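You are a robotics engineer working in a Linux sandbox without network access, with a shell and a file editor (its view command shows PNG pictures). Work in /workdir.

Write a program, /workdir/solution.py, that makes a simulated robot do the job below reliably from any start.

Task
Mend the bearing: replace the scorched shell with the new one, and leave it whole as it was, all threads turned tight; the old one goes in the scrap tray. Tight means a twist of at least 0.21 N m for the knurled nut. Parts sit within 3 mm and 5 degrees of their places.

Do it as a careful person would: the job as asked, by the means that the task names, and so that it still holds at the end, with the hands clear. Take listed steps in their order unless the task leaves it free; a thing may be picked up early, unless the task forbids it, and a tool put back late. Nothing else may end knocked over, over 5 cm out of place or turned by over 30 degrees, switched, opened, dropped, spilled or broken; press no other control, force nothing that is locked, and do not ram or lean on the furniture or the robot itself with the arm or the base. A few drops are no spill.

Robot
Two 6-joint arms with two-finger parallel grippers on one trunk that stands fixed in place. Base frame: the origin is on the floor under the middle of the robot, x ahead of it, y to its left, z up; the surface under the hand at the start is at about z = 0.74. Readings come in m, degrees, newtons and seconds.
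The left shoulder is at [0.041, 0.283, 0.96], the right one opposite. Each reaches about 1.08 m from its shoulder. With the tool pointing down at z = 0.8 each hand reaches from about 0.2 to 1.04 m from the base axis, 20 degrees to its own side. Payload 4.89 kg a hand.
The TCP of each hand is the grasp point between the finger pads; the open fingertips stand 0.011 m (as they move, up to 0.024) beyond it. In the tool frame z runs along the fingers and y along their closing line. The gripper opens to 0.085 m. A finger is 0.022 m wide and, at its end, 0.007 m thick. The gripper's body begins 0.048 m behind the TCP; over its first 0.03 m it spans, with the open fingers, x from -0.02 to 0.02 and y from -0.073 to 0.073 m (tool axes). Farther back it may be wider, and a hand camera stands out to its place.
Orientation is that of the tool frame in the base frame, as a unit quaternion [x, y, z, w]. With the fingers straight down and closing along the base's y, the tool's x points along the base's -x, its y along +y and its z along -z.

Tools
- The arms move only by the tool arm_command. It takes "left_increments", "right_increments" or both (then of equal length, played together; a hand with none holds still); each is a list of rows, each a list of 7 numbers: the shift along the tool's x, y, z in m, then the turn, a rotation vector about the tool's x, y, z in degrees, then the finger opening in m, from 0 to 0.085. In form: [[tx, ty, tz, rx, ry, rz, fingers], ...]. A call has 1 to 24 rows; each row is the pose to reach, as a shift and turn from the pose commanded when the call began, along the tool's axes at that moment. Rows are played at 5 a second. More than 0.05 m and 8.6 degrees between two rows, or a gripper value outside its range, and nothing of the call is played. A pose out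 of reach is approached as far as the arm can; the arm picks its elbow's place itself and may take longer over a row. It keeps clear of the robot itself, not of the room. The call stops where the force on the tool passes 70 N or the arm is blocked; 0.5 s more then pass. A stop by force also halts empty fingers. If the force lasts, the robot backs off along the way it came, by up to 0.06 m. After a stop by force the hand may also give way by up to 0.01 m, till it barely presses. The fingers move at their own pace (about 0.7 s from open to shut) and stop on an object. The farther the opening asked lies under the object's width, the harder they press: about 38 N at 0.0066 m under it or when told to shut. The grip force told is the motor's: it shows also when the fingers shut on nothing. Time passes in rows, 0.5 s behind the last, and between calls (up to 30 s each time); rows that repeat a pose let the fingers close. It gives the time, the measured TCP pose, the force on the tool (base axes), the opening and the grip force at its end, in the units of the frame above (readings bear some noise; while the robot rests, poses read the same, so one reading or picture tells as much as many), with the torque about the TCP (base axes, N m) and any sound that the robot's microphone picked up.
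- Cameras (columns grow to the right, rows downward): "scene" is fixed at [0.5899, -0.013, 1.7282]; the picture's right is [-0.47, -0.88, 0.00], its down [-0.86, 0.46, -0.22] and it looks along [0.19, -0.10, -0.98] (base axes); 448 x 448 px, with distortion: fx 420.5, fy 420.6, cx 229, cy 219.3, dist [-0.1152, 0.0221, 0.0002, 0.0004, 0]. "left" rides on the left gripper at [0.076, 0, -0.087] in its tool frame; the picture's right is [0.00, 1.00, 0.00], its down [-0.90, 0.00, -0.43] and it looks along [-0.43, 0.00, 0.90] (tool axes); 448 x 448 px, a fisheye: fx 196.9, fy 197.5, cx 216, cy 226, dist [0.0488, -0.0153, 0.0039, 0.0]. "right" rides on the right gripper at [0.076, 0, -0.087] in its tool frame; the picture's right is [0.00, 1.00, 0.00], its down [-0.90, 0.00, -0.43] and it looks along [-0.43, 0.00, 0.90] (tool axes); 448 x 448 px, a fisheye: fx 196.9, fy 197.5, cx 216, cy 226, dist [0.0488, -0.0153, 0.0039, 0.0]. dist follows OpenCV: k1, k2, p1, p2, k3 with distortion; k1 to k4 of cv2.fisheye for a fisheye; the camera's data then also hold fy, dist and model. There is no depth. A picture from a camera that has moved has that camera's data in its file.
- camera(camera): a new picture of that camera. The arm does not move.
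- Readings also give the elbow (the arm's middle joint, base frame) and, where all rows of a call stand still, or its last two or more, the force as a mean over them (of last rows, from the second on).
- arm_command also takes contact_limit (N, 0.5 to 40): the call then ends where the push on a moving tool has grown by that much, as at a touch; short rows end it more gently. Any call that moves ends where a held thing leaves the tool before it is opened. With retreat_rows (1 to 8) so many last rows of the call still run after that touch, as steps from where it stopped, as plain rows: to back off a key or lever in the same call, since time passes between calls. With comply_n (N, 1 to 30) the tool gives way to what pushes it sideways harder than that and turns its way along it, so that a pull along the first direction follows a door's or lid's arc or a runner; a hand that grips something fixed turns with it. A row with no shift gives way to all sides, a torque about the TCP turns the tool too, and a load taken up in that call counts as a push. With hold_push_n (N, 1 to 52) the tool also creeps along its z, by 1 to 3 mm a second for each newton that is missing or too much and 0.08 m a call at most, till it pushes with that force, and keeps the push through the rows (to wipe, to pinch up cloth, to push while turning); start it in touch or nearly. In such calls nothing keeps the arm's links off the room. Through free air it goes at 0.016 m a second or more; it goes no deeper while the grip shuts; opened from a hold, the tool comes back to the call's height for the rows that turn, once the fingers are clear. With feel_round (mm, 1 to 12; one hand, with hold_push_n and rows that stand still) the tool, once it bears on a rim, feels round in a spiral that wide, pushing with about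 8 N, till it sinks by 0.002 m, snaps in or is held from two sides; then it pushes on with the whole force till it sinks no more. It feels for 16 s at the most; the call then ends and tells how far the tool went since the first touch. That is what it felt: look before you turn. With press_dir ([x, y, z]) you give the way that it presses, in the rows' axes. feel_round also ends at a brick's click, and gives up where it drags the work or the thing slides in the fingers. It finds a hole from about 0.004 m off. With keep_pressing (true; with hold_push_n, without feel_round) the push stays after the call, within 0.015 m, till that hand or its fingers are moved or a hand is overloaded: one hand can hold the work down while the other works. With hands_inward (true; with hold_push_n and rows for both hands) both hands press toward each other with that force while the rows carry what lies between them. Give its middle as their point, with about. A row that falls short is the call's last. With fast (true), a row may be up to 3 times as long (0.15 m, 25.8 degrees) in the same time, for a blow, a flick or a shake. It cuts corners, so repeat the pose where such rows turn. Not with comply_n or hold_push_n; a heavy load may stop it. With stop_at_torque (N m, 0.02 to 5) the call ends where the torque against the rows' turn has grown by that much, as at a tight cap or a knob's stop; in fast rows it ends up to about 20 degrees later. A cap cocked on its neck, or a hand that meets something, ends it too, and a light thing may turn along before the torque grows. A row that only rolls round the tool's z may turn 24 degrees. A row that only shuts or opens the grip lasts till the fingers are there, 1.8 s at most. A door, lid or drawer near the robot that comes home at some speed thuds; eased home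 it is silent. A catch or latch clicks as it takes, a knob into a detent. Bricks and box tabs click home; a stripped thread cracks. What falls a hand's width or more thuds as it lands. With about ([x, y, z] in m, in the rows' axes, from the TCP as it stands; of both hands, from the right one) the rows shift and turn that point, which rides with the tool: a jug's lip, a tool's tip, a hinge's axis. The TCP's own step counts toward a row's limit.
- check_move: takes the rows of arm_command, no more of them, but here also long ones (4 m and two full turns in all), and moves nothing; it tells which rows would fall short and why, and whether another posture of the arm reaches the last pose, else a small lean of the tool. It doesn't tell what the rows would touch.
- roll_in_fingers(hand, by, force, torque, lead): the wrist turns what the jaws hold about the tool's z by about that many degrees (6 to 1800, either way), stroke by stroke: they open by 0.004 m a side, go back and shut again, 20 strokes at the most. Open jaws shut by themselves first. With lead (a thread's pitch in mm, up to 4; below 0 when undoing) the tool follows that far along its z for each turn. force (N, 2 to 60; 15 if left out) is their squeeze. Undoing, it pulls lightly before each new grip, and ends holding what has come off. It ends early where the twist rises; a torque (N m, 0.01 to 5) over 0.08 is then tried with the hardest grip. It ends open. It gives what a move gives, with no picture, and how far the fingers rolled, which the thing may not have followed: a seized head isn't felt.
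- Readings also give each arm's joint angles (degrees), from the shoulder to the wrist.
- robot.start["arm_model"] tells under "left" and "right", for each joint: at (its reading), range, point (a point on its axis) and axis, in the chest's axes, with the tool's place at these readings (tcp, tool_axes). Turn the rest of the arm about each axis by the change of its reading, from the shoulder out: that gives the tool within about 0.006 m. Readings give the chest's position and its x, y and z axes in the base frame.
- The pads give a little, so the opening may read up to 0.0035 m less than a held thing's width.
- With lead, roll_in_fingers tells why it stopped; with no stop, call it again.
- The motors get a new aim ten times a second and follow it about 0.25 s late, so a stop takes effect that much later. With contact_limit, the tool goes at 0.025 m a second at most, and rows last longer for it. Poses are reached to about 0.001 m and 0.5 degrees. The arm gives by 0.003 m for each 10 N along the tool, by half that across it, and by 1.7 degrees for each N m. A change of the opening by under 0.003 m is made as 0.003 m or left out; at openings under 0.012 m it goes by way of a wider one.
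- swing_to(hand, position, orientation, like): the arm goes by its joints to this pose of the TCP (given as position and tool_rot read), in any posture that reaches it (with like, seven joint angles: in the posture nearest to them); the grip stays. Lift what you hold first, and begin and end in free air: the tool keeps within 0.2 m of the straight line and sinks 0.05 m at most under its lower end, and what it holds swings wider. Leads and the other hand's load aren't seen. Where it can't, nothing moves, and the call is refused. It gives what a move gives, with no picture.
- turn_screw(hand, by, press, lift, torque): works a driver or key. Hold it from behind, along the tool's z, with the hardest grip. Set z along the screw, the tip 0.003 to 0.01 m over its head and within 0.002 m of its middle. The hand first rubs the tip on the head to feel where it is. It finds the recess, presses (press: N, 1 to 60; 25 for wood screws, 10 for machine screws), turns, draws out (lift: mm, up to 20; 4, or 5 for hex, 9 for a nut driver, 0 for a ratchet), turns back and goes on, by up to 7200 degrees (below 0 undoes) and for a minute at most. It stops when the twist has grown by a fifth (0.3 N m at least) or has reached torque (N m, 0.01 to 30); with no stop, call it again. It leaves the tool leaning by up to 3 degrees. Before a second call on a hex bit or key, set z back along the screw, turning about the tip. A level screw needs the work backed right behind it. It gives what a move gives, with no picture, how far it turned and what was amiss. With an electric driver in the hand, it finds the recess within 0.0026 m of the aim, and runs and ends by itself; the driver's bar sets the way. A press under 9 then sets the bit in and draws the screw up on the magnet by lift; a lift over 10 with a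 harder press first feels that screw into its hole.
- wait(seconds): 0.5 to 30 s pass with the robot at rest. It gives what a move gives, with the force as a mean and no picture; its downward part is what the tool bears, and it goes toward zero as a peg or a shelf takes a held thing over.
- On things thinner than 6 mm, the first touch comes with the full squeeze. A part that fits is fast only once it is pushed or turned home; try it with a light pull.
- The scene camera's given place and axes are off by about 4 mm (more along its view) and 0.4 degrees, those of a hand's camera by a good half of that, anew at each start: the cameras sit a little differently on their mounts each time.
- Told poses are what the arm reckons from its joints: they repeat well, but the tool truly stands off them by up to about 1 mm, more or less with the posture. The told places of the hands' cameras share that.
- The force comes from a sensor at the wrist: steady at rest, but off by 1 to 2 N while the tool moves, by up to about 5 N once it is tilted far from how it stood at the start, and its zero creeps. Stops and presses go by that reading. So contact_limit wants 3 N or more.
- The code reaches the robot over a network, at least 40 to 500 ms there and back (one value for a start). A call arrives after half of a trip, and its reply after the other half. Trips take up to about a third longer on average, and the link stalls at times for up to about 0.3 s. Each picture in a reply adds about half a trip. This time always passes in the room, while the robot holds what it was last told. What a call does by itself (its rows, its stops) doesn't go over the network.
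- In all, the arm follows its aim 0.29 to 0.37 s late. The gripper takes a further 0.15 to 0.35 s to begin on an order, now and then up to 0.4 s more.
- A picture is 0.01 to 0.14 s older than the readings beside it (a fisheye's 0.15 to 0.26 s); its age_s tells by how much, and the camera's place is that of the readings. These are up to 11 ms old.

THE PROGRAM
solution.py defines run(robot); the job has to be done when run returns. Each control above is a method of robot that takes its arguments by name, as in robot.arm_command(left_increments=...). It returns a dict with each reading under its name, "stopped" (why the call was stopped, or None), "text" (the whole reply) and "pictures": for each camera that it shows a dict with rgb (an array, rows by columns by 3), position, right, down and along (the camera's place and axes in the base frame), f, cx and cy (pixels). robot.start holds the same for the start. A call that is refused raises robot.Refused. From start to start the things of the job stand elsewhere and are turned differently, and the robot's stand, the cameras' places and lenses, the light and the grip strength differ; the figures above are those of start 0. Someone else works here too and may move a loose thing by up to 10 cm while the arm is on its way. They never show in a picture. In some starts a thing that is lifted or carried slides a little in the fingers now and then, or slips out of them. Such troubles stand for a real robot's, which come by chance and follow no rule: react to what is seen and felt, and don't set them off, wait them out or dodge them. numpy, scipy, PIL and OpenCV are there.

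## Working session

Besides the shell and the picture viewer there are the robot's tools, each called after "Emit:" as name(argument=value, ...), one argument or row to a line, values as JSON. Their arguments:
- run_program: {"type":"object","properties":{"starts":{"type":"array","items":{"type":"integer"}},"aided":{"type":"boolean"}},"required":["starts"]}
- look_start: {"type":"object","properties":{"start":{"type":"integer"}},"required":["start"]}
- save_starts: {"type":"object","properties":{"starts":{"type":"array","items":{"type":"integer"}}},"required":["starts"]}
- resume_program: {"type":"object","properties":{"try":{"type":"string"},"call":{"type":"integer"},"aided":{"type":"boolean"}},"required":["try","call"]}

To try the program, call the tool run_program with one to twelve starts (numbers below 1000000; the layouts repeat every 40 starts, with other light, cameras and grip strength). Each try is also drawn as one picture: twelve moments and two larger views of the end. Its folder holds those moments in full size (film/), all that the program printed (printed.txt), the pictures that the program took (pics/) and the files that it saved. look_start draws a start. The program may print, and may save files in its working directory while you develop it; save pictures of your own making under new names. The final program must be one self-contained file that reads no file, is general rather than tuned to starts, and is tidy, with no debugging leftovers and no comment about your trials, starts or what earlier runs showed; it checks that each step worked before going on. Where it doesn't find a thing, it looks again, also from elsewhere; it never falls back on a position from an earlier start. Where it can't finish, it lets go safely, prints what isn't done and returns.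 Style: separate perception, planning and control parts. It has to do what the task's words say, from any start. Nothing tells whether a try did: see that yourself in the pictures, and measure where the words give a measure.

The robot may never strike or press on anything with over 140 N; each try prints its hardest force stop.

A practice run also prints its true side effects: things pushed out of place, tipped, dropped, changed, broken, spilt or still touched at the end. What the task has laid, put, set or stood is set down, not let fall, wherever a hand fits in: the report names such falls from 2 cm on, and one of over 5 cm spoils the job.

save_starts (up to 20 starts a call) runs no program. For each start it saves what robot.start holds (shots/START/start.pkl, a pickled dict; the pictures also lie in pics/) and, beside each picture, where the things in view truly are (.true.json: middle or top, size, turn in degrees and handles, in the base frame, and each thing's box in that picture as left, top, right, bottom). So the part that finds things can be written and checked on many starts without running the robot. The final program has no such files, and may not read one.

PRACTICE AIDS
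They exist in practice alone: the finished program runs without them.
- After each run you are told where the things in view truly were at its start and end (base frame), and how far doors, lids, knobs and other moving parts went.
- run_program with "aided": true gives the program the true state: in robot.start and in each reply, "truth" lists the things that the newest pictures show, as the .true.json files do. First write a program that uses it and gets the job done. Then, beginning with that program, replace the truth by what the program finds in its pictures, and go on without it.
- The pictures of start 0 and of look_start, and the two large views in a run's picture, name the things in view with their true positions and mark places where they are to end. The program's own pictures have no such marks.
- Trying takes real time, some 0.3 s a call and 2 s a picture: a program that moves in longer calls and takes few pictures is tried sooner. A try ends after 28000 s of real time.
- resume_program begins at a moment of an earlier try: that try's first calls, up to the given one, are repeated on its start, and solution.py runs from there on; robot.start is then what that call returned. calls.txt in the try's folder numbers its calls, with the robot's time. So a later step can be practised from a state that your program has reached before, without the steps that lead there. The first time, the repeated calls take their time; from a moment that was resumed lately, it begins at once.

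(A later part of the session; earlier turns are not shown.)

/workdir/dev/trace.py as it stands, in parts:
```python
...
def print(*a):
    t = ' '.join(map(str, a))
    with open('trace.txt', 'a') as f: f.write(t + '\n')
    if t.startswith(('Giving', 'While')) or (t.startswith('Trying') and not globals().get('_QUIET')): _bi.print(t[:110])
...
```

```bash
cd /workdir; cat src/20_models.py src/25_kinds.py; cat dev/base.py dev/t2.py dev/trace.py
```

```text
# ======================================================================================================
# Models of the gripper and the parts (mm; the bearing's frame lies in the middle of the shaft, with
# x along the cap, y along the shaft and z up; every loose part has its origin in the middle of its foot)
# ======================================================================================================

NOMINAL_TABLE = 0.74
SHAFT_HEIGHT = 46 * MM
STUD_OFFSET = 42 * MM
STUD_TOP = 40.3 * MM
CAP_TOP = 30 * MM
THREAD_START = 37.5 * MM
THREAD_PITCH = 1.25 * MM
NUT_HEIGHT = 17 * MM
TRAY_FLOOR = 4 * MM
FULL_OPENING = 0.085
CAMERA_PLACE = np.array([0.076, 0.0, -0.087, 1.0])
DOWN = pose(rotation=np.diag([-1.0, 1.0, -1.0]))


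def tip_reach(opening):
    """How far the fingertips stand beyond the TCP at this opening."""
    return float(np.interp(opening, [0.0, 0.028, 0.035, 0.045, 0.060, 0.085],
                           [0.0238, 0.0234, 0.0230, 0.0217, 0.0189, 0.0107]))


class Gripper:
    """The room that the gripper takes between two openings, as boxes in the tool frame."""

    def __init__(self, narrowest, widest=None):
        widest = narrowest if widest is None else widest
        inner, outer = narrowest / 2 / MM, widest / 2 / MM
        tip, base = tip_reach(narrowest) / MM, tip_reach(widest) / MM
        finger = [(-11, 11, inner, outer + 7.5, base - 8, tip), (-11.5, 11.5, inner, outer + 15, base - 34, tip - 7),
                  (-19, 19, min(inner, 8), outer + 29, base - 58, tip - 34)]
        body = [(-20, 20, -min(73, outer + 52), min(73, outer + 52), -95, -48), (-45, 45, -45, 45, -240, -82),
                (-68, -40, -22, 22, -145, -82), (40, 106, -22, 22, -130, -76)]
        mirrored = [(x0, x1, -y1, -y0, z0, z1) for x0, x1, y0, y1, z0, z1 in finger]
        self.boxes = np.array(finger + mirrored + body).reshape(-1, 3, 2) * MM
        self.corners = np.array([corner for box in self.boxes for corner in product(*box)])

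    def clearance(self, tool, points):
        """The least distance from the gripper to any of the points; below zero if one lies inside it."""
        return box_clearance(self.boxes, carry(inverse(tool), points))

    def first_hit(self, place, eye, directions):
        """As for a shape, for rays from the hand's own camera, whose box is the last one."""
        eye, directions = carry(inverse(place), eye), directions @ place[:3, :3]
        spans = (self.boxes[:-1] - eye[:, None]) / np.where(directions == 0, 1e-12, directions)[:, None, :, None]
        enter, leave = spans.min(3).max(2), spans.max(3).min(2)
        return np.where((enter < leave) & (enter > 0), enter, np.inf).min(1)


def arch(half, top, chamfer):
    return [(half, 0), (half, top - chamfer), (half - chamfer, top), (chamfer - half, top),
            (-half, top - chamfer), (-half, 0)]


def hole(radius, centre=(0, 0)):
    return circle(radius, centre, 360, 0, 12)


def shell_prisms(colour, way_up=1):
    def section(outline):
        return [[(way_up * x, way_up * z) for x, z in outline + circle(15.2, start=180, end=0)]]

    flange = section(arch(24.8, 28.5, 6.8))
    return [Prism(flange, 18.9, 22.3, colour, 'y'), Prism(flange, -22.3, -18.9, colour, 'y'),
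            Prism(section(arch(20, 20.8, 7.9)), -18.9, 18.9, colour, 'y')]


def housing_prisms():
    prisms = [Prism([rounded_box(80, 30, 8.5)], -46, -34, 'blue'), Prism([rounded_box(55.7, 17.9)], -34, 0, 'blue'),
              Prism([circle(15.2, sides=32)], -24.5, 24.5, 'steel', 'y'), *shell_prisms('bronze', -1)[:2]]
    for side in (-1, 1):
        prisms += [Prism([circle(18, sides=32)], *sorted((side * 24.5, side * 60.6)), 'steel', 'y'),
                   Prism([circle(8.4, (side * 68.7, 0), sides=12)], -34, -30, 'dark'),
                   Prism([circle(3.65, (side * 42, 0), sides=12)], 0, 38.1, 'steel'),
                   Prism([circle(2.9, (side * 42, 0), sides=12)], 38.1, 40.3, 'steel')]
    return prisms


def cap_prisms():
    bridge = [(28.8, 0), (28.8, 30), (-28.8, 30), (-28.8, 0)] + arch(20.6, 21.6, 8.5)[::-1]
    wing = [(28.8, 13.8), (28.8, -13.8)] + circle(13.8, (42, 0), -90, 90), hole(4.8, (42, 0))
    return [Prism([bridge], -17.4, 17.4, 'blue', 'y'), Prism([circle(5.8, sides=12)], 30, 45, 'brass'),
            *(Prism([[(side * x, side * y) for x, y in loop] for loop in wing], 0, 30, 'blue') for side in (-1, 1))]


def nut_prisms(x=0, foot=0):
    return [Prism([circle(radius, (x, 0), sides=sides), hole(4.7, (x, 0))], foot + low, foot + high, 'steel')
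            for radius, sides, low, high in ((8.7, 24, 0, 5), (13.75, 32, 5, 17))]


def tray_prisms():
    outline = rounded_box(65, 60, 10)
    return [Prism([outline], 0, 4, 'red'), Prism([outline, rounded_box(62, 57, 7)[::-1]], 4, 32, 'red')]


def board_prisms():
    return [Prism([rounded_box(45, 45, 5)], 0, 14, 'wood')]


PAD_HALF_WIDTH = 11 * MM
Grasp = namedtuple('Grasp', 'tool width opening gripper cost')
Grasp.__doc__ = """The tool's pose in a part's frame, the width gripped, the opening to come in with, the room
that the gripper takes meanwhile, and a cost that grows as the hold gets poorer."""


def strip(start, end, count=13):
    return np.linspace(start, end, count)


def grasps_across(shape, closing, width, contacts, pitches, depths, sideways=(0,), cost=0.0):
    """Grasps that close along one axis of a part on the contact points given (mm, in the plane between the
    pads). Pitch 0 comes from above, or else from the side; depth is how far the fingertips pass the middle
    of the contacts."""
    closing, contacts = unit(closing), np.asarray(contacts, float) * MM
    width, opening = width * MM, width * MM + 13 * MM
    gripper, grasps = Gripper(width + 2 * MM, opening), []
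    for pitch, depth, aside, flip in product(pitches, depths, sideways, (1, -1)):
        inward = turn(closing, pitch)[:3, :3] @ ((0, -1.0, 0) if closing[2] else (0, 0, -1.0))
        across = np.cross(closing, inward)
        tips = contacts.mean(0) + (depth * inward + aside * across) * MM
        tool = pose(tips - tip_reach(width) * inward, np.c_[flip * across, flip * closing, inward])
        on_pad = contacts[((contacts - tips) @ inward < 0) & (np.abs((contacts - tips) @ across) < PAD_HALF_WIDTH)]
        purchase = np.linalg.norm(np.ptp(on_pad, axis=0)) if len(on_pad) else 0.0
        if purchase > 6 * MM and gripper.clearance(tool, shape.samples) > 0.5 * MM:
            grasps.append(Grasp(tool, width, opening, gripper, cost + 10 * MM / purchase + abs(aside) / 20))
    return grasps


def shell_grasps(shape):
    flange = [(x, 0, z) for x in range(-24, 25, 3) for z in range(1, 29, 3)
              if np.hypot(x, z) > 15.2 and abs(x) + z < 46]
    over_shaft = [(x, 0, z) for x in (-8, 0, 8) for z in (20, 22, 28)]
    others = grasps_across(shape, (0, 1, 0), 44.9, flange, range(0, 360, 15), (-4, 2, 8), (-8, 0, 8), 0.3)
    others += grasps_across(shape, (1, 0, 0), 40.0, [(0, y, z) for y in (-9, 9) for z in (1, 5, 12)], (0, 180), [2.5],
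                            cost=0.6)
    for end in (-20.6, 20.6):
        others += grasps_across(shape, (1, 0, 0), 49.6, strip((0, end, 0), (0, end, 21)), range(0, 360, 15),
                                (0, 6), (-6, 0, 6), 1.0)
    return grasps_across(shape, (0, 1, 0), 44.9, over_shaft, [0], [3.5]), others


def cap_grasps(shape):
    oiler = strip((0, 0, 31), (0, 0, 45))
    face = [(x, 0, z) for x in range(-27, 28, 3) for z in range(1, 30, 3) if abs(x) > 21 or z > 22]
    others = grasps_across(shape, (0, 1, 0), 34.8, face, range(0, 360, 15), (2, 8), cost=1.5)
    others += grasps_across(shape, (1, 0, 0), 12.9, oiler, (-50, -45, -40, 40, 45, 50), (1, 2.5), (-5, -3, 3, 5), 1.5)
    for side, pitch in ((1, 0), (-1, 180)):
        crown = [(x, side * y, 25.8) for x in (-9, 9) for y in (8, 17)]
        wing_top = [(side * 42 + x, y, 15) for x, y in circle(10, sides=8)]
        wing_side = [(side * x, 0, z) for x in (40, 42) for z in range(3, 28, 4)]
        others += grasps_across(shape, (0, 0, 1), 8.4, crown, [pitch], [4.6], cost=1.5)
        others += grasps_across(shape, (0, 0, 1), 30.0, wing_top, range(0, 360, 15), [7], cost=4.0)
        others += grasps_across(shape, (0, 1, 0), 27.6, wing_side, range(0, 360, 15), [7], cost=4.0)
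    return (grasps_across(shape, (1, 0, 0), 12.9, oiler, [0], [6])
            + grasps_across(shape, (0, 1, 0), 12.9, oiler, [0], [6], cost=1.0), others)


def nut_grasps(shape):
    def all_round(*how):
        grasps = grasps_across(shape, (0, 1, 0), 28.0, strip((0, 0, 5), (0, 0, 17)), *how)
        return [grasp._replace(tool=way @ grasp.tool) for way in [turn('z', angle) for angle in range(0, 180, 15)]
                for grasp in grasps]

    return all_round([0], [7.5]), all_round(range(0, 360, 15), (0.9, 3, 6), (-5.5, -3, 0, 3, 5.5), 0.5)


class Kind:
    """A kind of thing: its shape, telling colour and symmetry about z, the score of a clear sighting, the
    ways it can be set down, the grasps that suit its seat on the bearing, and all its grasps."""

    def __init__(self, prisms, colour, period, clear_score, spacing, other_rests=(), grasps=lambda shape: ([], [])):
        self.shape = Shape(prisms, spacing * MM)
        self.colour, self.period, self.clear_score = colour, period, clear_score
        self.rests = [self.grounded(way) for way in (np.eye(4), *other_rests)]
        self.seating, others = grasps(self.shape)
        self.grasps = self.seating + others
        self.hull = convex_hull(self.shape.points[self.shape.colours == colour])
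        self.turns = np.array([turn('z', angle) for angle in range(0, 360, period)])

    def grounded(self, way):
        """The thing turned this way, with its middle over the origin and its lowest point on z = 0."""
        middle = carry(way, self.shape.middle)
        return shift(-middle[0], -middle[1], -self.shape.lowest(way)) @ way

    def twins(self, place):
        """The poses that look the same as this one."""
        return place @ self.turns

    def alike(self, place, other):
        """Whether two poses differ by no more than a fit can make up for."""
        return (distance(place, other) < 12 * MM
                and np.einsum('kij,ij->k', self.twins(place)[:, :3, :3], other[:3, :3]).max() > 2.87)

    def twin_like(self, place, other):
        return min(self.twins(place), key=lambda twin: angle_between(twin, other))


SHELL_RESTS = turn('y', 90), turn('x', 90), turn('x', 180)
HOUSING = Kind(housing_prisms(), 'blue', 180, 0.6, 2.5)
NEW_SHELL = Kind(shell_prisms('bronze'), 'bronze', 180, 0.68, 2, SHELL_RESTS, shell_grasps)
OLD_SHELL = Kind(shell_prisms('scorched'), 'scorched', 180, 0.6, 2, SHELL_RESTS, shell_grasps)
CAP = Kind(cap_prisms(), 'blue', 180, 0.68, 2, [turn('x', 90), turn('x', 128.5), turn('x', 165)], cap_grasps)
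NUT = Kind(nut_prisms(), 'steel', 15, 0.7, 1.5, [turn('y', 44), turn('y', 90), turn('y', 180)], nut_grasps)
TRAY = Kind(tray_prisms(), 'red', 180, 0.5, 4)
BOARD = Kind(board_prisms(), 'wood', 90, 0.4, 4)
BEARING = Kind(housing_prisms() + shell_prisms('scorched') + cap_prisms()
               + nut_prisms(-42, 30) + nut_prisms(42, 30), 'blue', 180, 0.55, 2.5)
import pickle, sys, json, os, glob, time
for f in sorted(glob.glob('/workdir/src/*.py')): exec(compile(open(f).read(),f,'exec'))
def toolpose(st,h): return pose(st[h+'_position'],Rotation.from_quat(st[h+'_tool_rot']).as_matrix())
def overlay(v,bodies,sc=4,box=(100,100,340,340),text=''):
    x0,y0,x1,y1=box
    im=cv2.resize(v.rgb[y0:y1,x0:x1,::-1].copy(),None,fx=sc,fy=sc,interpolation=cv2.INTER_CUBIC)
    for b in bodies:
        i=v.visible_edges(b,bodies); q=v.project(carry(b.place,b.shape.edges[i,:3]))
        for u,w in q: cv2.circle(im,(int((u-x0+.5)*sc*8-4),int((w-y0+.5)*sc*8-4)),int(2+1.5*sc),(0,255,0),-1,cv2.LINE_AA,3)
    cv2.putText(im,text,(4,14),0,0.45,(0,255,255),1)
    return im
def grid(ims,cols,name='view/a.png'):
    ims=list(ims)
    while len(ims)%cols: ims.append(np.zeros_like(ims[0]))
    cv2.imwrite(name,np.vstack([np.hstack(ims[i:i+cols]) for i in range(0,len(ims),cols)]))
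def fmt(T): m=motion_of(T); return 'p[%.2f %.2f %.2f] r[%.2f %.2f %.2f]'%(*(m[:3]*1000),*np.degrees(m[3:]))
def start(s): return pickle.load(open(f'/workdir/shots/{s}/start.pkl','rb'))
def truth(s):
    out={}
    for c in ('scene','left','right'):
        for t in json.load(open(f'/workdir/shots/{s}/pics/000_{c}.true.json'))['things']:
            if 'centre' in t: out.setdefault(t['name'],t)
    return out

def mkview(pic,tint=None,mount=None,st=None,h=None):
    bl=[Body(Gripper(st[h+'_width']),toolpose(st,h))] if h in('left','right') else []
    v=View(pic,table_tint(pic['rgb']) if tint is None else tint,mount or Estimate(np.eye(4)),bl); v.rgb=np.asarray(pic['rgb']); return v
def heading(frame): return np.degrees(np.arctan2(frame[1, 0], frame[0, 0]))
# uprighting plans from all rests, offline, in a logged workplace
exec(open('dev/m1.py').read().split("if __name__")[0])
run=sys.argv[1]; s=int(run.split('start')[1]); L=pickle.load(open(f'runs/{run}/log.pkl','rb')); st=start(s%40)
w=Workplace(); pl=Planner(w)
for k,e in enumerate(L[:7]): w.map.add(logview(e),logbodies(e if k else L[1]),e['table'])
e=L[6]; w.table=e['table']; w.bearing.kind=HOUSING
for p in w.parts: p.place=e['places'][p.name]
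class A:
    def __init__(s,h): s.hand=h; s.chain=Chain(st,h); s.roll=0
arms=[A('left'),A('right')]
def f(T): return '[%.0f %.0f %.1f] h%.0f l%.0f'%(*(T[:3,3]*1000),heading(T),lean(T))
rng=np.random.default_rng(1)
for part in (w.nuts[0],w.cap,w.new_shell):
    keep=part.place; print(part.name,len(part.kind.grasps))
    for r,rest in enumerate(part.kind.rests[1:]):
      for rep in range(2):
        part.place=shift(*(w.bearing.place[:2,3]+(-0.11,rng.uniform(-.1,.1))),w.table)@turn('z',rng.uniform(0,360))@rest
        out='  rest l%.0f:'%lean(rest); t0=time.time()
        for step in range(4):
            for n,(a,goals) in enumerate(x for ch in zip(*(pl.steps_to_upright(part,a,arms[0]) for a in arms)) for x in zip(arms,ch)):
                t=pl.transfer(a,part,part.kind.grasps,goals)
                if t: break
            if not t: out+=' NONE'; break
            out+=' | %s tier%d c%.1f w%.0f tilt %.0f->%.0f l%.0f'%(a.hand[0],n//2,t.grasp.cost,t.grasp.width*1000,lean(part.place@t.grasp.tool@DOWN),lean(t.place@t.grasp.tool@DOWN),lean(t.place))
            part.place=t.place
            if lean(t.place)<1: break
        print(out,'%.1fs'%(time.time()-t0))
    part.place=keep


# ---- development trace ----
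def heading(frame): return np.degrees(np.arctan2(frame[1, 0], frame[0, 0]))
import pickle as _pk, time as _tm
_LOG = []; _TRUTH = {}
import builtins as _bi
def print(*a):
    t = ' '.join(map(str, a))
    with open('trace.txt', 'a') as f: f.write(t + '\n')
    if t.startswith(('Giving', 'While')) or (t.startswith('Trying') and not globals().get('_QUIET')): _bi.print(t[:110])
def _f(T):
    if T is None: return 'None'
    return '[%.1f %.1f %.1f] h%.1f l%.1f' % (*(T[:3,3]*1000), heading(T), lean(T))
def _wrapm(cls, name, show):
    old = getattr(cls, name)
    def new(self, *a, **k):
        t0 = _tm.process_time()
        r = old(self, *a, **k)
        print(show(self, r, *a, **k), '(%.1fs)' % (_tm.process_time()-t0))
        return r
    setattr(cls, name, new)
class _Rob:
    def __init__(s, r): s.r, s.start, s.Refused, s.n = r, r.start, r.Refused, 0
    def arm_command(s, **k):
        r = s.r.arm_command(**k); s.n += 1
        h = 'left' if 'left_increments' in k else 'right'; rows = k[h+'_increments']
        T = pose(r[h+'_position'], Rotation.from_quat(r[h+'_tool_rot']).as_matrix())
        print('    #%d %.1f %s n%d %s j6 %.0f F%s Mz%.2f w%.1f g%.0f %s %s %s' % (s.n, r['time'], h[0], len(rows), _f(T@DOWN), r[h+'_joint angles'][6], r[h+'_wrist_force'], r[h+'_moment'][2], r[h+'_width']*1000, r[h+'_grip_force'],
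              {a[:7]:b for a,b in k.items() if 'incr' not in a} or '', (r['stopped'] or '')[:100].replace('the force on the tool changed by as much as was asked','CONTACT'), [(a,str(r[a])[:80]) for a in r if 'reach' in a or 'sound' in a or 'hear' in a] or ''))
        return r
    def wait(s, **k): s.n += 1; return s.r.wait(**k)
    def camera(s, **k):
        r = s.r.camera(**k); s.n += 1
        if 'truth' in r:
            _TRUTH['now'] = r['truth']
        return r
_oldview = Camera.view
def _view(self, blockers=()):
    pic = self.robot.camera(camera=self.name)['pictures'][self.name]
    v = View(pic, self.tint, self.mount, blockers); w = _JOB[0].work
    _LOG.append(dict(n=self.robot.n, cam=self.name, pic=pic, tint=self.tint, mount=(self.mount.prior, self.mount.spread), table=w.table, truth=_TRUTH.get('now'),
                     places={p.name: p.place for p in w.parts}, arms={a.hand: (a.tool, a.width, a.load and (a.load.part.name, a.load.grasp.tool)) for a in _JOB[0].hands.arms}))
    print('  view %d (#%d) %s' % (len(_LOG)-1, self.robot.n, self.name))
    return v
Camera.view = _view
def _true(name):
    name = {'cap':'bearing cap','bearing':'bearing cap','first nut':'knurled nut','second nut':'knurled nut'}.get(name, name)
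    return ['%s y%.0f t%d' % (t['centre'], t['yaw'], t['tilt']) for t in _TRUTH.get('now', []) if t['name']==name and 'centre' in t] or ''
def _sg(s, r, part, views, point, earlier):
    _LOG[-1].update(part=part.name, point=point, nth=len(views), found=[tuple(x) for x in r])
    if not r: return '  sighting %s none %s' % (part.name, _true(part.name))
    x = r[0]
    return '  sighting %s %.2f%s mid %s h%.0f l%.0f %s next %s' % (part.name, x.score, 'F' if x.freedom is FULL_FREEDOM else 'S' if x.freedom is SEAT_FREEDOM else 'L', np.round(carry(x.place, part.kind.shape.middle)*1000,1).tolist(), heading(x.place), lean(x.place), _true(part.name), ['%.2f' % y.score for y in r[1:2]])
_wrapm(Seeker, 'sightings', _sg)
_wrapm(Seeker, 'survey', lambda s, r: '  survey ' + '; '.join('%s %s' % (p.name, _f(p.place)) for p in s.work.parts if p.place is not None))
_wrapm(Seeker, 'measure_bearing', lambda s, r, arm: '  bearing %s %s mount %s' % (arm.hand, _f(s.work.bearing.place), np.round(motion_of(arm.camera.mount.value)*[1e3,1e3,1e3,57.3,57.3,57.3],2)))
_wrapm(Seeker, 'measure_load', lambda s, r, arm: '  housing moved %s load %s %s' % (np.round(motion_of(inverse(s.work.bearing.place)@r)*[1e3,1e3,1e3,57.3,57.3,57.3],2), np.round(carry(arm.load_place, arm.load.part.kind.shape.middle)*1000,1), _true(arm.load.part.name)))
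_wrapm(Planner, 'transfer', lambda s, r, arm, part, g, goals: '  transfer %s %s %s' % (arm.hand, part.name, r and 'cost %.1f w%.0f take %s put %s' % (r.grasp.cost, r.grasp.width*1000, _f(part.place@r.grasp.tool@DOWN), _f(r.place))))
_wrapm(Planner, 'fitness_cost', lambda s, r, arm: '  fitness %s %.1f (camera %.1f)' % (arm.hand, r, exposure_fault(arm.camera.tint)))
_wrapm(Threads, 'tighten', lambda s, r: '  tighten %.2f' % r)
_wrapm(Threads, 'run_down', lambda s, r: '  run down %.2f turns' % r)
_oldheld = fit_held
def fit_held(kind, tool, place, view, known):
    r = _oldheld(kind, tool, place, view, known)
    print('  held %.2f change in tool axes' % r.score, np.round(motion_of(inverse(tool) @ r.place @ inverse(place) @ tool)*[1e3,1e3,1e3,57.3,57.3,57.3],1))
    return r
_oldfit = fit_edges
def fit_edges(views, *a, **k):
    r = _oldfit(views, *a, **k)
    if len(views) > 1: print('  joint fit %.2f' % r)
    return r
_JOB = []
_oldinit = Job.__init__
def _init(self, robot): _oldinit(self, robot); _JOB.append(self)
Job.__init__ = _init
_oldrun = run
def run(robot):
    try: _oldrun(_Rob(robot))
    finally: _pk.dump(_LOG, open('log.pkl', 'wb'))
```

```bash
cd /workdir; grep -v "^    #" runs/031_start1002/trace.txt | cut -c1-200; cat dev/m1.py
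```

```text
  view 0 (#5) scene
  survey bearing [610.9 14.4 786.0] h0.0 l0.0; scrap tray [424.4 -15.5 740.0] h0.0 l0.0; parts board [777.7 -24.8 740.0] h0.0 l0.0; new shell [565.8 -50.6 740.0] h0.0 l0.0 (0.2s)
  fitness left 4.0 (camera 0.0) (0.0s)
  fitness right 0.8 (camera 0.0) (0.0s)
  view 1 (#8) right
  sighting bearing 0.76L mid [611.1, 8.7, 786.5] h0 l0  next [] (0.8s)
  fitness right 0.7 (camera 0.0) (0.0s)
  fitness left 4.8 (camera 0.0) (0.0s)
  view 2 (#11) right
  view 3 (#14) right
  view 4 (#17) right
  view 5 (#20) right
  joint fit 0.71
  joint fit 0.71
  bearing right [609.6 9.4 785.7] h0.1 l0.1 mount [ 1.24  1.38 -6.07 -0.01 -0.06 -0.05] (2.5s)
Done: find and measure the bearing.
Done: unscrew the first nut.
Done: unscrew the second nut.
Done: take the cap off.
  view 6 (#125) right
  sighting scrap tray 0.66L mid [425.0, -20.5, 755.7] h0 l0  next ['0.36'] (0.4s)
  view 7 (#132) right
  sighting scorched shell 0.61L mid [425.2, -21.1, 758.0] h0 l0  next ['0.36'] (6.3s)
  view 8 (#135) right
  sighting scrap tray 0.71L mid [424.7, -20.5, 755.7] h0 l0  next ['0.25'] (0.4s)
Done: put the scorched shell in the scrap tray.
  view 9 (#138) right
  sighting new shell 0.80L mid [564.7, -52.5, 754.0] h89 l0  next ['0.49'] (1.4s)
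  transfer right new shell None (0.0s)
  transfer right new shell cost 1.1 w45 take [564.3 -66.9 778.8] h88.6 l15.0 put [894.6 -110.6 739.7] h90.0 l0.0 (3.5s)
Trying again: the new shell slipped out of the fingers.
  view 10 (#148) right
  sighting new shell 0.83L mid [566.8, -82.2, 754.0] h1 l180  next ['0.62'] (2.0s)
  view 11 (#151) right
  joint fit 0.84
  joint fit 0.44
  joint fit 0.43
  joint fit 0.47
  joint fit 0.49
  joint fit 0.44
  joint fit 0.37
  joint fit 0.42
  joint fit 0.84
  joint fit 0.47
  joint fit 0.42
  joint fit 0.49
  joint fit 0.45
  joint fit 0.43
  joint fit 0.49
  joint fit 0.36
  sighting new shell 0.84L mid [566.9, -82.1, 754.0] h1 l180  next ['0.49'] (3.2s)
  transfer right new shell None (0.0s)
  transfer right new shell None (0.0s)
  transfer left new shell None (0.0s)
  transfer right new shell None (0.3s)
  transfer left new shell None (0.4s)
  transfer right new shell None (0.1s)
  transfer left new shell None (0.2s)
  transfer right new shell None (0.2s)
  transfer left new shell None (0.2s)
  transfer right new shell cost 1.1 w40 take [566.9 -82.1 782.1] h91.0 l0.0 put [744.6 -125.6 768.2] h0.0 l180.0 (3.0s)
  view 12 (#164) right
  sighting new shell 0.91L mid [745.3, -125.7, 754.0] h-0 l180  next ['0.43'] (1.7s)
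  view 13 (#168) right
  joint fit 0.85
  joint fit 0.47
  joint fit 0.33
  joint fit 0.35
  joint fit 0.44
  joint fit 0.39
  joint fit 0.30
  joint fit 0.34
  joint fit 0.85
  joint fit 0.44
  joint fit 0.36
  joint fit 0.43
  joint fit 0.32
  joint fit 0.40
  joint fit 0.30
  joint fit 0.34
  sighting new shell 0.93L mid [745.1, -125.8, 754.0] h-0 l180  next ['0.47'] (3.4s)
  transfer right new shell None (0.0s)
  transfer right new shell None (0.0s)
  transfer left new shell None (0.0s)
  transfer right new shell None (0.8s)
  transfer left new shell None (0.6s)
  transfer right new shell None (0.0s)
  transfer left new shell cost 1.0 w45 take [721.3 -125.7 764.5] h179.7 l45.0 put [609.6 -94.9 764.5] h90.0 l90.0 (0.4s)
Trying again: the left arm was stopped.
  view 14 (#179) right
  sighting new shell 0.98L mid [745.5, -125.9, 754.0] h-0 l180  next ['0.52'] (1.8s)
  view 15 (#183) right
  joint fit 0.82
  joint fit 0.44
  joint fit 0.33
  joint fit 0.35
  joint fit 0.30
  joint fit 0.42
  joint fit 0.39
  joint fit 0.33
  joint fit 0.82
  joint fit 0.45
  joint fit 0.33
  joint fit 0.42
  joint fit 0.38
  joint fit 0.32
  joint fit 0.31
  joint fit 0.37
  sighting new shell 0.90L mid [745.1, -125.9, 754.0] h-0 l180  next ['0.45'] (3.0s)
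  transfer right new shell None (0.0s)
  transfer right new shell None (0.0s)
  transfer left new shell None (0.0s)
  transfer right new shell None (0.9s)
  transfer left new shell cost 2.1 w50 take [745.2 -90.5 772.5] h-90.2 l45.0 put [683.9 99.4 762.0] h90.0 l90.0 (0.6s)
Trying again: the left arm was stopped.
  view 16 (#200) right
  sighting new shell 0.93L mid [669.3, 98.1, 762.0] h-90 l90  next ['0.41'] (4.3s)
  view 17 (#203) right
  joint fit 0.82
  joint fit 0.37
  joint fit 0.34
  joint fit 0.34
  joint fit 0.29
  joint fit 0.20
  joint fit 0.25
  joint fit 0.27
  joint fit 0.82
  joint fit 0.36
  joint fit 0.31
  joint fit 0.33
  joint fit 0.37
  sighting new shell 0.90L mid [669.0, 98.3, 762.0] h91 l90  next ['0.37'] (3.4s)
  transfer right new shell None (0.0s)
  transfer right new shell cost 2.1 w50 take [658.0 98.2 797.4] h-179.4 l45.0 put [744.6 -125.6 739.7] h0.0 l0.0 (0.5s)
  view 18 (#219) right
  sighting new shell 0.95L mid [744.6, -126.7, 754.0] h-0 l0  next ['0.49'] (1.9s)
  transfer right new shell cost 0.6 w45 take [744.6 -126.7 781.3] h179.7 l0.0 put [609.6 9.4 785.7] h0.1 l0.1 (0.1s)
  view 19 (#229) right
  held 0.77 change in tool axes [-0.4  0.3  0.4  0.1 -0.1  0. ]
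  housing moved [ 0.06  0.05  0.22 -0.   -0.   -0.04] load [609.1   8.8 827.7]  (0.2s)
  view 20 (#236) right
  sighting new shell 0.85S mid [609.6, 9.0, 800.8] h0 l1  next [] (3.4s)
Done: seat the new shell.
  view 21 (#239) right
  sighting cap 0.99L mid [565.2, -126.0, 762.2] h-0 l0  next ['0.27'] (2.4s)
  transfer right cap cost 0.8 w13 take [565.2 -126.0 795.3] h89.8 l0.0 put [609.6 9.4 785.7] h0.1 l0.1 (0.1s)
  view 22 (#248) right
  held 0.71 change in tool axes [ 0.3 -0.  -0.   0.1 -0.5 -0.2]
  housing moved [0.25 0.17 0.01 0.   0.   0.07] load [609.5   9.2 858.6]  (0.2s)
  view 23 (#256) right
  sighting cap 0.72S mid [609.7, 8.5, 809.6] h0 l0  next [] (5.0s)
Done: put the cap on.
  view 24 (#259) right
  sighting first nut 0.90L mid [669.7, -95.8, 748.2] h-11 l0  next ['0.51'] (2.8s)
  transfer right first nut cost 0.8 w28 take [669.7 -95.8 766.6] h94.2 l0.0 put [567.6 9.3 823.2] h-14.9 l0.1 (1.9s)
  view 25 (#270) right
  held 0.67 change in tool axes [-0.5  0.6 -0.1  0.  -0.3 -0. ]
  housing moved [-0.34  0.07 -0.1   0.    0.    0.1 ] load [566.8   9.8 844.1]  (1.4s)
  tighten 0.36 (0.0s)
  run down 6.07 turns (0.2s)
Done: screw the first nut on tight.
  view 26 (#320) right
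  sighting second nut 0.89L mid [745.5, 83.3, 748.2] h3 l0  next ['0.52'] (2.2s)
  transfer right second nut cost 0.8 w28 take [745.5 83.3 766.6] h-27.1 l0.0 put [651.6 9.4 823.3] h0.1 l0.1 (1.7s)
  view 27 (#330) right
  held 0.89 change in tool axes [-0.5 -0.6 -0.   0.  -0.   0. ]
  housing moved [ 0.32 -0.27  0.39 -0.   -0.   -0.04] load [651.6   8.6 845.2]  (0.1s)
  tighten 0.38 (0.0s)
  run down 6.11 turns (0.2s)
Done: screw the second nut on tight.
  tighten 0.38 (0.0s)
Done: check that the first nut is still tight.
  view 28 (#392) right
  sighting scorched shell 0.86L mid [425.0, -21.6, 758.0] h-0 l0  next ['0.46'] (1.3s)
  view 29 (#395) right
  sighting scrap tray 0.67L mid [425.0, -20.8, 755.7] h0 l0  next ['0.39'] (0.5s)
Done: check that the scorched shell is still in the tray.
exec(open('dev/base.py').read())
KINDS={'bearing':HOUSING,'scrap tray':TRAY,'parts board':BOARD,'scorched shell':OLD_SHELL,'new shell':NEW_SHELL,'cap':CAP,'first nut':NUT,'second nut':NUT}
def logview(e,of_load=False):
    bl=[]
    if e['cam']!='scene':
        tool,w,load=e['arms'][e['cam']]; bl=[Body(Gripper(w),tool)]
        if load and not of_load: bl.append(Body(KINDS[load[0]].shape,tool@inverse(load[1])))
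    m=Estimate(e['mount'][0]); m.spread=e['mount'][1]
    v=View(e['pic'],e['tint'],m,bl); v.rgb=np.asarray(e['pic']['rgb']); return v
def logbodies(e,without=None):
    K=dict(KINDS)
    if e['places']['cap'] is None and e['places']['first nut'] is None and e['places']['second nut'] is None: K['bearing']=BEARING
    return [Body(K[n].shape,p) for n,p in e['places'].items() if p is not None and n!=without]
def mapim(m,bodies):
    im=np.zeros(m.evidence.shape+(3,),np.uint8)
    im[m.evidence>0]=(0,90,0); im[m.inland>0]+=np.uint8((60,0,0)); im[...,2]=np.clip(m.clutter/0.28*255,0,255)
    im=cv2.resize(im,None,fx=2,fy=2,interpolation=0)
    px=lambda p:(int((p[1]+0.9)/0.0025),int(p[0]/0.0025))
    for b in bodies:
        for p in carry(b.place,b.shape.hull): cv2.circle(im,px(p),1,(255,255,255))
    return im[100:,100:620][::-1,::-1].copy()
if __name__=='__main__' and len(sys.argv)>1 and sys.argv[0].endswith('m1.py'):
    ims=[]
    for run in sys.argv[1:]:
        L=pickle.load(open(f'runs/{run}/log.pkl','rb')); m=TableMap()
        for k,e in enumerate(L):
            b=logbodies(e if k else L[1]); m.add(logview(e),b,e['table'])
            if k in (0,6,len(L)-1): ims.append(mapim(m,b))
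    grid(ims,3)
```

```bash
cd /workdir; grep -n "#1[4-9][0-9] \|#20[0-9] " runs/031_start1002/trace.txt | cut -c1-220; ls runs/031_start1002 runs/031_start1002/film; cat runs/031_start1002/printed.txt | head -20
```

```text
150:    #140 294.4 r n1 [563.9 -78.8 822.5] h88.5 l15.1 j6 -72 F[0.3, 0.3, -0.3] Mz0.01 w58.3 g0   
151:    #141 297.1 r n10 [564.7 -66.7 779.0] h88.5 l15.1 j6 -71 F[0.4, 0.4, -0.4] Mz0.02 w58.3 g0 {'contact': 5.0}  
152:    #142 299.3 r n1 [564.6 -66.7 778.9] h88.5 l15.1 j6 -71 F[0.7, 0.1, 0.1] Mz0.03 w44.7 g36   
153:    #143 301.6 r n8 [564.3 -66.8 852.6] h88.5 l15.0 j6 -71 F[0.8, 0.2, -2.6] Mz0.01 w44.7 g36   
154:    #144 303.1 r n17 [647.3 -81.4 853.3] h89.0 l15.1 j6 -75 F[0.1, 0.1, -0.7] Mz-0.01 w34.5 g0  stopped in row 5 (right hand): the held thing left the tool; the commanded pose is now the measured  
156:    #145 304.1 r n1 [647.8 -81.4 878.8] h89.0 l15.0 j6 -75 F[0.1, 0.2, -0.6] Mz-0.01 w37.1 g0   
157:    #146 305.9 r n2 [647.2 -27.3 876.5] h89.9 l0.2 j6 -67 F[0.2, -0.5, -0.5] Mz0.00 w85.3 g0   
160:    #149 310.8 r n4 [586.8 -47.1 876.4] h60.1 l0.1 j6 -37 F[0.8, 0.3, -0.4] Mz0.01 w85.3 g0   
189:    #152 328.4 r n4 [566.6 -81.9 859.9] h91.1 l0.2 j6 -70 F[0.5, 0.2, -0.1] Mz0.03 w85.3 g0   
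190:    #153 330.1 r n1 [566.9 -82.1 827.2] h91.1 l0.2 j6 -70 F[0.0, 0.0, 0.0] Mz0.03 w53.1 g0   
191:    #154 332.8 r n10 [567.4 -81.8 782.2] h91.1 l0.2 j6 -70 F[0.4, 0.0, -0.1] Mz0.03 w53.1 g0 {'contact': 5.0}  
192:    #155 335.0 r n1 [567.4 -81.7 782.3] h91.1 l0.3 j6 -70 F[0.1, 0.4, 0.1] Mz0.02 w40.0 g36   
193:    #156 337.3 r n8 [566.7 -82.3 855.0] h91.1 l0.3 j6 -70 F[0.1, -0.1, -2.6] Mz-0.02 w40.0 g36   
194:    #157 340.0 r n10 [744.2 -126.0 856.1] h89.8 l0.1 j6 -77 F[0.0, 0.0, -2.6] Mz-0.01 w40.0 g36   
195:    #158 341.2 r n2 [744.3 -126.1 827.0] h89.8 l0.1 j6 -77 F[0.4, -0.2, -2.4] Mz0.02 w40.0 g36   
196:    #159 345.0 r n20 [745.2 -126.0 785.7] h89.8 l0.1 j6 -77 F[0.1, 0.0, -1.9] Mz0.01 w40.0 g37 {'contact': 5.0} stopped in row 16 (right hand): CONTACT; the commanded 
197:    #160 346.4 r n1 [745.2 -126.0 785.7] h89.8 l0.1 j6 -77 F[0.2, -0.3, -0.1] Mz0.01 w53.6 g0   
198:    #161 347.7 r n3 [744.8 -126.1 830.8] h89.8 l0.3 j6 -77 F[-0.3, 0.0, -0.6] Mz-0.02 w53.6 g0   
199:    #162 349.5 r n2 [744.5 -85.3 869.7] h90.2 l0.2 j6 -74 F[0.4, -0.1, -0.8] Mz0.00 w85.3 g0   
202:    #165 355.7 r n12 [745.3 -127.1 869.4] h-4.0 l0.3 j6 17 F[0.2, 0.2, -0.3] Mz0.03 w85.3 g0   
203:    #166 358.6 r n11 [745.8 -165.7 869.7] h-89.9 l0.3 j6 100 F[-0.2, 0.5, 0.1] Mz0.01 w85.3 g0   
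229:    #169 374.8 r n12 [550.3 -379.0 1100.1] h0.0 l0.0 j6 -11 F[0.3, 0.3, -0.5] Mz0.00 w85.3 g0   
230:    #170 377.9 l n12 [620.0 127.4 1081.4] h-90.0 l22.3 j6 -73 F[-0.4, 1.3, 0.3] Mz-0.09 w85.3 g0   
231:    #171 381.1 l n12 [689.5 -125.4 1063.7] h179.9 l45.0 j6 -150 F[-0.9, 1.7, 0.4] Mz-0.17 w85.3 g0   
232:    #172 383.2 l n7 [689.6 -125.9 796.2] h179.5 l45.0 j6 -151 F[-0.7, 1.4, 0.9] Mz-0.13 w58.3 g0   
233:    #173 386.1 l n9 [707.4 -127.2 796.1] h179.4 l45.5 j6 -152 F[-0.6, 1.3, -0.2] Mz-0.13 w58.3 g0 {'contact': 5.0} stopped in row 8 (left hand): the arm was blocked (forearm on something outside); the commanded pose 
235:    #174 388.3 l n7 [707.9 -127.2 1064.5] h179.5 l45.5 j6 -152 F[-0.6, 1.2, 0.0] Mz-0.13 w58.3 g0   
236:    #175 391.5 l n12 [628.5 127.3 1081.9] h-90.4 l22.7 j6 -74 F[-0.4, 0.8, 0.2] Mz-0.04 w58.3 g0   
237:    #176 394.7 l n12 [550.8 380.5 1099.7] h0.0 l0.1 j6 -11 F[0.1, 0.4, -0.3] Mz0.00 w58.3 g0   
238:    #177 397.9 r n11 [779.5 -105.8 868.5] h29.9 l0.2 j6 -16 F[-0.1, -0.6, -0.2] Mz0.00 w85.3 g0   
241:    #180 404.2 r n12 [743.4 -126.8 868.5] h-63.9 l0.2 j6 77 F[0.5, 0.3, -0.4] Mz0.01 w85.3 g0   
242:    #181 407.1 r n11 [711.2 -146.2 868.8] h-149.9 l0.2 j6 162 F[-0.1, 0.2, -0.4] Mz0.03 w85.3 g0   
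266:    #184 423.7 r n19 [549.3 -379.0 1100.7] h0.0 l0.2 j6 -11 F[0.0, 0.1, -0.7] Mz0.00 w85.3 g0   
267:    #185 427.2 l n13 [744.7 -58.5 1064.0] h-89.9 l44.9 j6 -71 F[1.3, 0.8, -0.8] Mz-0.11 w58.3 g0   
268:    #186 429.4 l n7 [745.1 -58.9 804.2] h-90.0 l45.0 j6 -71 F[1.2, 0.4, -0.7] Mz-0.11 w62.3 g0   
269:    #187 431.9 l n9 [744.9 -90.5 772.4] h-89.9 l44.9 j6 -68 F[1.0, 1.0, -0.5] Mz-0.06 w62.3 g0 {'contact': 5.0}  
270:    #188 433.2 l n1 [744.9 -90.4 772.3] h-90.4 l45.0 j6 -68 F[1.1, 1.2, -0.5] Mz-0.06 w49.9 g30   
271:    #189 435.8 l n9 [745.1 -91.2 857.1] h-90.6 l44.8 j6 -68 F[0.9, 1.0, -3.5] Mz-0.09 w49.9 g30   
272:    #190 438.1 l n8 [745.1 -90.8 1007.9] h-90.1 l45.1 j6 -68 F[0.8, 0.5, -3.0] Mz-0.10 w49.9 g31   
273:    #191 441.9 l n16 [694.7 76.4 1007.2] h-17.1 l40.6 j6 -4 F[0.4, 0.4, -2.3] Mz0.04 w49.9 g30   [('left hand out of reach, approached as far as the arm can', 'row 15 (row 15: joint 3 at its end (1 is at the shoulder
274:    #192 444.4 l n9 [687.0 99.7 842.3] h0.1 l45.2 j6 9 F[0.8, 0.3, -2.0] Mz0.05 w49.9 g30   
275:    #193 448.5 l n20 [686.6 99.3 797.2] h0.1 l45.2 j6 9 F[0.9, 0.1, -0.2] Mz0.03 w49.9 g31 {'contact': 5.0} stopped in row 18 (left hand): CONTACT; the commanded  
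276:    #194 449.8 l n1 [687.2 99.1 797.2] h0.1 l45.2 j6 9 F[1.0, 0.0, -0.4] Mz0.03 w62.3 g0   
277:    #195 452.4 l n3 [718.8 105.8 848.6] h0.1 l44.1 j6 9 F[0.6, 0.1, -0.9] Mz0.00 w62.3 g0  stopped in row 3 (left hand): the arm was blocked (forearm on something outside); the commanded pose 
279:    #196 453.6 l n6 [717.0 104.7 892.8] h-0.1 l43.4 j6 9 F[0.7, 0.4, -1.2] Mz0.04 w62.3 g0   [('left hand out of reach, approached as far as the arm can', 'row 2 (row 2: joint 3 at its end (1 is at the shoulder); sho
280:    #197 456.6 l n10 [551.4 381.7 1095.3] h-0.0 l0.5 j6 -11 F[0.2, 0.4, -0.2] Mz0.01 w62.3 g0   
281:    #198 461.2 r n15 [704.4 118.2 867.9] h29.9 l0.2 j6 1 F[0.5, -0.4, -0.6] Mz-0.01 w85.3 g0   
284:    #201 471.6 r n19 [629.7 97.8 869.3] h180.0 l0.3 j6 -148 F[0.4, 0.1, -0.9] Mz0.01 w85.3 g0   
302:    #204 479.9 r n1 [629.8 97.6 888.3] h179.9 l0.3 j6 -148 F[0.4, 0.1, -0.4] Mz-0.01 w85.3 g0   
303:    #205 482.7 r n6 [626.1 98.7 888.4] h-179.4 l44.7 j6 -149 F[0.8, -2.2, -1.5] Mz0.28 w85.3 g0   
304:    #206 483.9 r n2 [626.0 98.9 829.1] h-179.4 l44.7 j6 -149 F[0.5, -1.6, -1.0] Mz0.20 w62.3 g0   
305:    #207 486.6 r n10 [657.8 98.8 796.6] h-179.4 l44.7 j6 -151 F[0.3, -1.7, -1.3] Mz0.22 w62.3 g0 {'contact': 5.0}  
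306:    #208 487.9 r n1 [657.8 98.8 796.7] h-179.4 l45.2 j6 -151 F[1.0, -1.7, -0.1] Mz0.23 w49.9 g30   
307:    #209 490.3 r n8 [657.9 98.3 870.0] h-179.4 l45.0 j6 -151 F[0.6, -2.0, -3.5] Mz0.24 w49.9 g30   
runs/031_start1002:
calls.txt
film
film.png
log.pkl
pics
printed.txt
solution.py
trace.txt

runs/031_start1002/film:
00_0s.png
01_29s.png
02_56s.png
03_99s.png
04_144s.png
05_182s.png
06_261s.png
07_328s.png
08_473s.png
09_659s.png
10_731s.png
11_849s.png
Trying again: the new shell slipped out of the fingers.
Trying again: the left arm was stopped.
Trying again: the left arm was stopped.
```

View /workdir/runs/031_start1002/film.png

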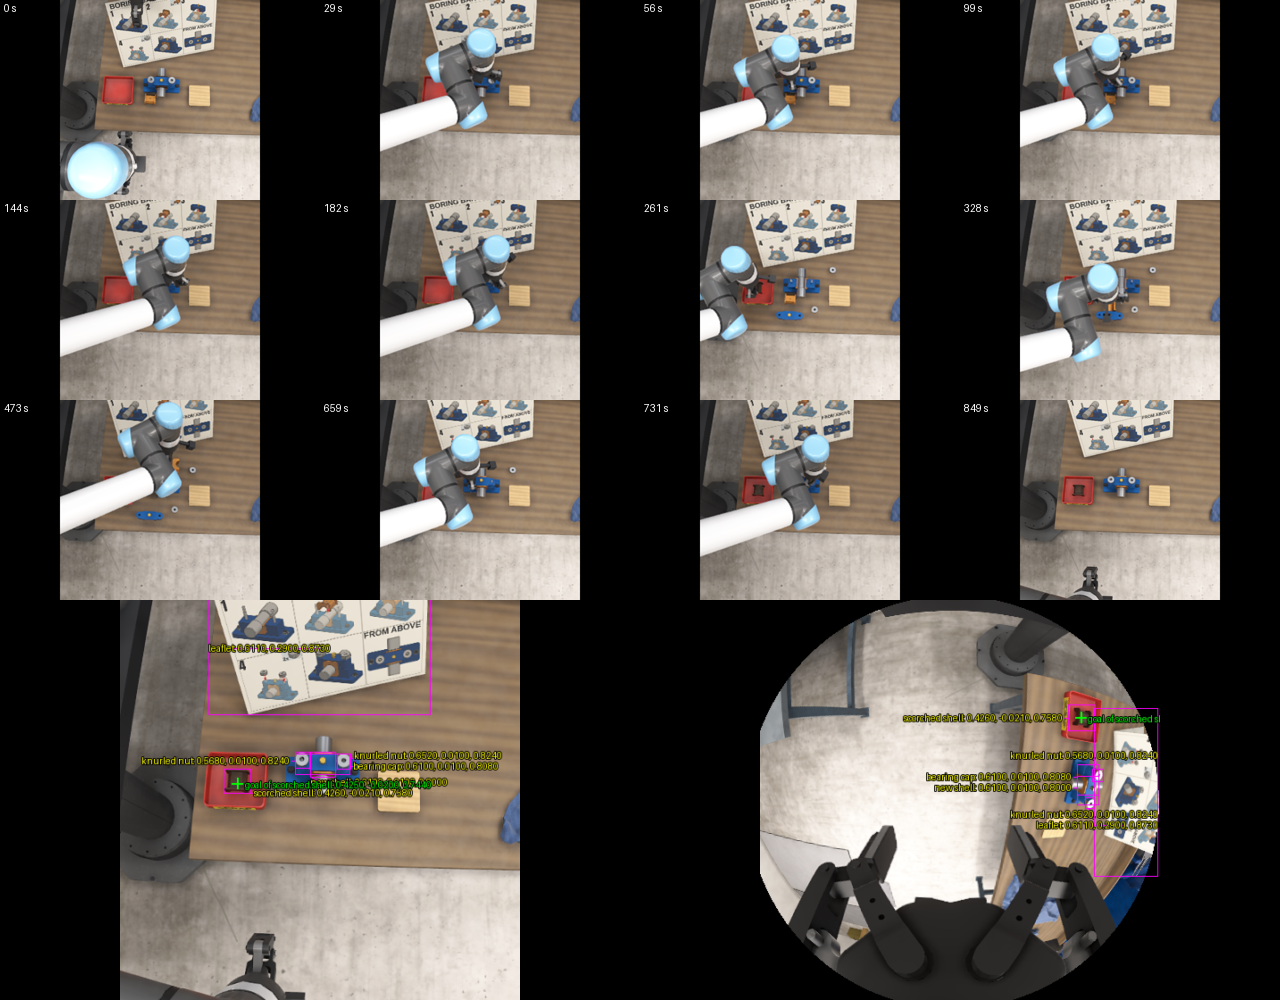

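```bash
cd /workdir; python3 - <<'E'
import json
for s in range(40):
    T=json.load(open(f'shots/{s}/pics/000_scene.true.json'))['things']
    print(s, ' | '.join('%s %s %s'%(t['name'][:10],[round(x,2) for x in t['centre'][:2]],round(t['yaw'])) for t in T if 'centre' in t and t['name'] in ('bearing cap','leaflet','scrap tray') or 'leaf' in t['name'] and 'centre' in t))
T=json.load(open(f'shots/2/pics/000_scene.true.json'))['things']
for t in T: print(t)
names={}
for s in range(40):
    for c in ('scene','left','right'):
        for t in json.load(open(f'shots/{s}/pics/000_{c}.true.json'))['things']:
            if 'centre' in t: names.setdefault(t['name'],{})[s]=(t['size'],t['centre'][2])
for n,v in names.items(): print(n,len(v),list(v.values())[0])
E
```

```text
0 bearing ca [0.81, -0.01] -90 | scrap tray [0.78, 0.17] -90
1 bearing ca [0.81, -0.01] -90 | scrap tray [0.78, 0.17] -90
2 bearing ca [0.61, 0.01] 0 | leaflet [0.62, 0.23] 14
3 bearing ca [0.81, 0.09] -90 | scrap tray [0.78, 0.28] -90
4 bearing ca [0.81, -0.01] -90 | scrap tray [0.78, 0.17] -90
5 bearing ca [0.81, -0.01] -90
6 bearing ca [0.81, -0.01] -90 | scrap tray [0.78, 0.17] -90
7 bearing ca [0.81, -0.01] -90 | scrap tray [0.78, 0.17] -90
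8 bearing ca [0.81, -0.01] -90 | scrap tray [0.78, 0.17] -90
9 bearing ca [0.81, -0.01] -90 | scrap tray [0.78, 0.17] -90
10 bearing ca [0.81, -0.01] -90 | scrap tray [0.78, 0.17] -90
11 bearing ca [0.81, -0.01] -90 | scrap tray [0.78, 0.17] -90
12 bearing ca [0.81, -0.01] -90 | scrap tray [0.78, 0.17] -90
13 bearing ca [0.81, -0.01] -90 | scrap tray [0.78, 0.17] -90
14 bearing ca [0.81, -0.01] -90 | scrap tray [0.78, 0.17] -90
15 bearing ca [0.81, -0.01] -90 | scrap tray [0.78, 0.17] -90
16 bearing ca [0.81, -0.01] -90 | scrap tray [0.78, 0.17] -90
17 bearing ca [0.81, -0.01] -90 | scrap tray [0.78, 0.17] -90
18 bearing ca [0.81, -0.01] -90 | scrap tray [0.78, 0.17] -90
19 bearing ca [0.81, -0.01] -90 | scrap tray [0.78, 0.17] -90
20 bearing ca [0.81, -0.01] -90 | scrap tray [0.78, 0.17] -90
21 bearing ca [0.81, -0.01] -90 | scrap tray [0.78, 0.17] -90
22 bearing ca [0.81, -0.01] -90 | scrap tray [0.78, 0.17] -90
23 bearing ca [0.81, -0.01] -90 | scrap tray [0.78, 0.17] -90
24 bearing ca [0.81, -0.01] -90 | scrap tray [0.78, 0.17] -90
25 bearing ca [0.81, 0.04] -90 | scrap tray [0.78, 0.23] -90
26 bearing ca [0.81, -0.01] -90 | scrap tray [0.78, 0.17] -90
27 bearing ca [0.81, 0.09] -90 | scrap tray [0.78, 0.28] -90
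28 bearing ca [0.58, -0.07] -45 | leaflet [0.82, 0.19] -42 | scrap tray [0.43, 0.04] -45
29 bearing ca [0.81, 0.04] -90 | scrap tray [0.78, 0.23] -90
30 bearing ca [0.81, 0.09] -90 | scrap tray [0.78, 0.28] -90
31 bearing ca [0.81, -0.01] -90
32 bearing ca [0.81, -0.01] -90 | scrap tray [0.78, 0.17] -90
33 bearing ca [0.81, -0.01] -90 | scrap tray [0.78, 0.17] -90
34 bearing ca [0.81, -0.01] -90 | scrap tray [0.78, 0.17] -90
35 bearing ca [0.81, -0.01] -90 | scrap tray [0.78, 0.17] -90
36 bearing ca [0.81, 0.04] -90 | scrap tray [0.78, 0.23] -90
37 bearing ca [0.81, -0.01] -90 | scrap tray [0.78, 0.17] -90
38 bearing ca [0.81, 0.04] -90 | scrap tray [0.78, 0.23] -90
39 bearing ca [0.81, -0.01] -90 | scrap tray [0.78, 0.17] -90
{'name': 'new shell', 'centre': [0.565, -0.052, 0.754], 'size': [0.05, 0.045, 0.029], 'yaw': -92.0, 'tilt': 0, 'foot_top_z': [0.74, 0.769], 'box': [190, 205, 222, 238]}
{'name': 'bearing cap', 'centre': [0.61, 0.01, 0.808], 'size': [0.112, 0.035, 0.045], 'yaw': 0.0, 'tilt': 0, 'foot_top_z': [0.786, 0.831], 'box': [215, 182, 268, 218]}
{'name': 'knurled nut', 'centre': [0.568, 0.01, 0.824], 'size': [0.028, 0.028, 0.017], 'yaw': 0.0, 'tilt': 0, 'foot_top_z': [0.816, 0.833], 'box': [214, 177, 230, 192]}
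{'name': 'knurled nut', 'centre': [0.652, 0.01, 0.824], 'size': [0.028, 0.028, 0.017], 'yaw': 0.0, 'tilt': 0, 'foot_top_z': [0.816, 0.833], 'box': [254, 198, 270, 214]}
{'name': 'scorched shell', 'centre': [0.61, 0.01, 0.8], 'size': [0.05, 0.045, 0.029], 'yaw': 0.0, 'tilt': 0, 'foot_top_z': [0.786, 0.815], 'box': [225, 182, 258, 217]}
{'name': 'scrap tray', 'top': [0.425, -0.02, 0.744], 'size': [0.124, 0.114], 'yaw': 0.0}
{'name': 'leaflet', 'centre': [0.617, 0.235, 0.873], 'size': [0.42, 0.193, 0.265], 'yaw': 14.0, 'tilt': 0, 'foot_top_z': [0.74, 1.005], 'box': [187, -6, 449, 186]}
new shell 40 ([0.05, 0.045, 0.029], 0.764)
bearing cap 40 ([0.112, 0.035, 0.045], 0.808)
knurled nut 40 ([0.028, 0.028, 0.017], 0.824)
scorched shell 40 ([0.05, 0.045, 0.029], 0.8)
parts board 36 ([0.09, 0.09, 0.014], 0.747)
scrap tray 37 ([0.13, 0.12, 0.032], 0.756)
leaflet 2 ([0.42, 0.193, 0.265], 0.873)
```

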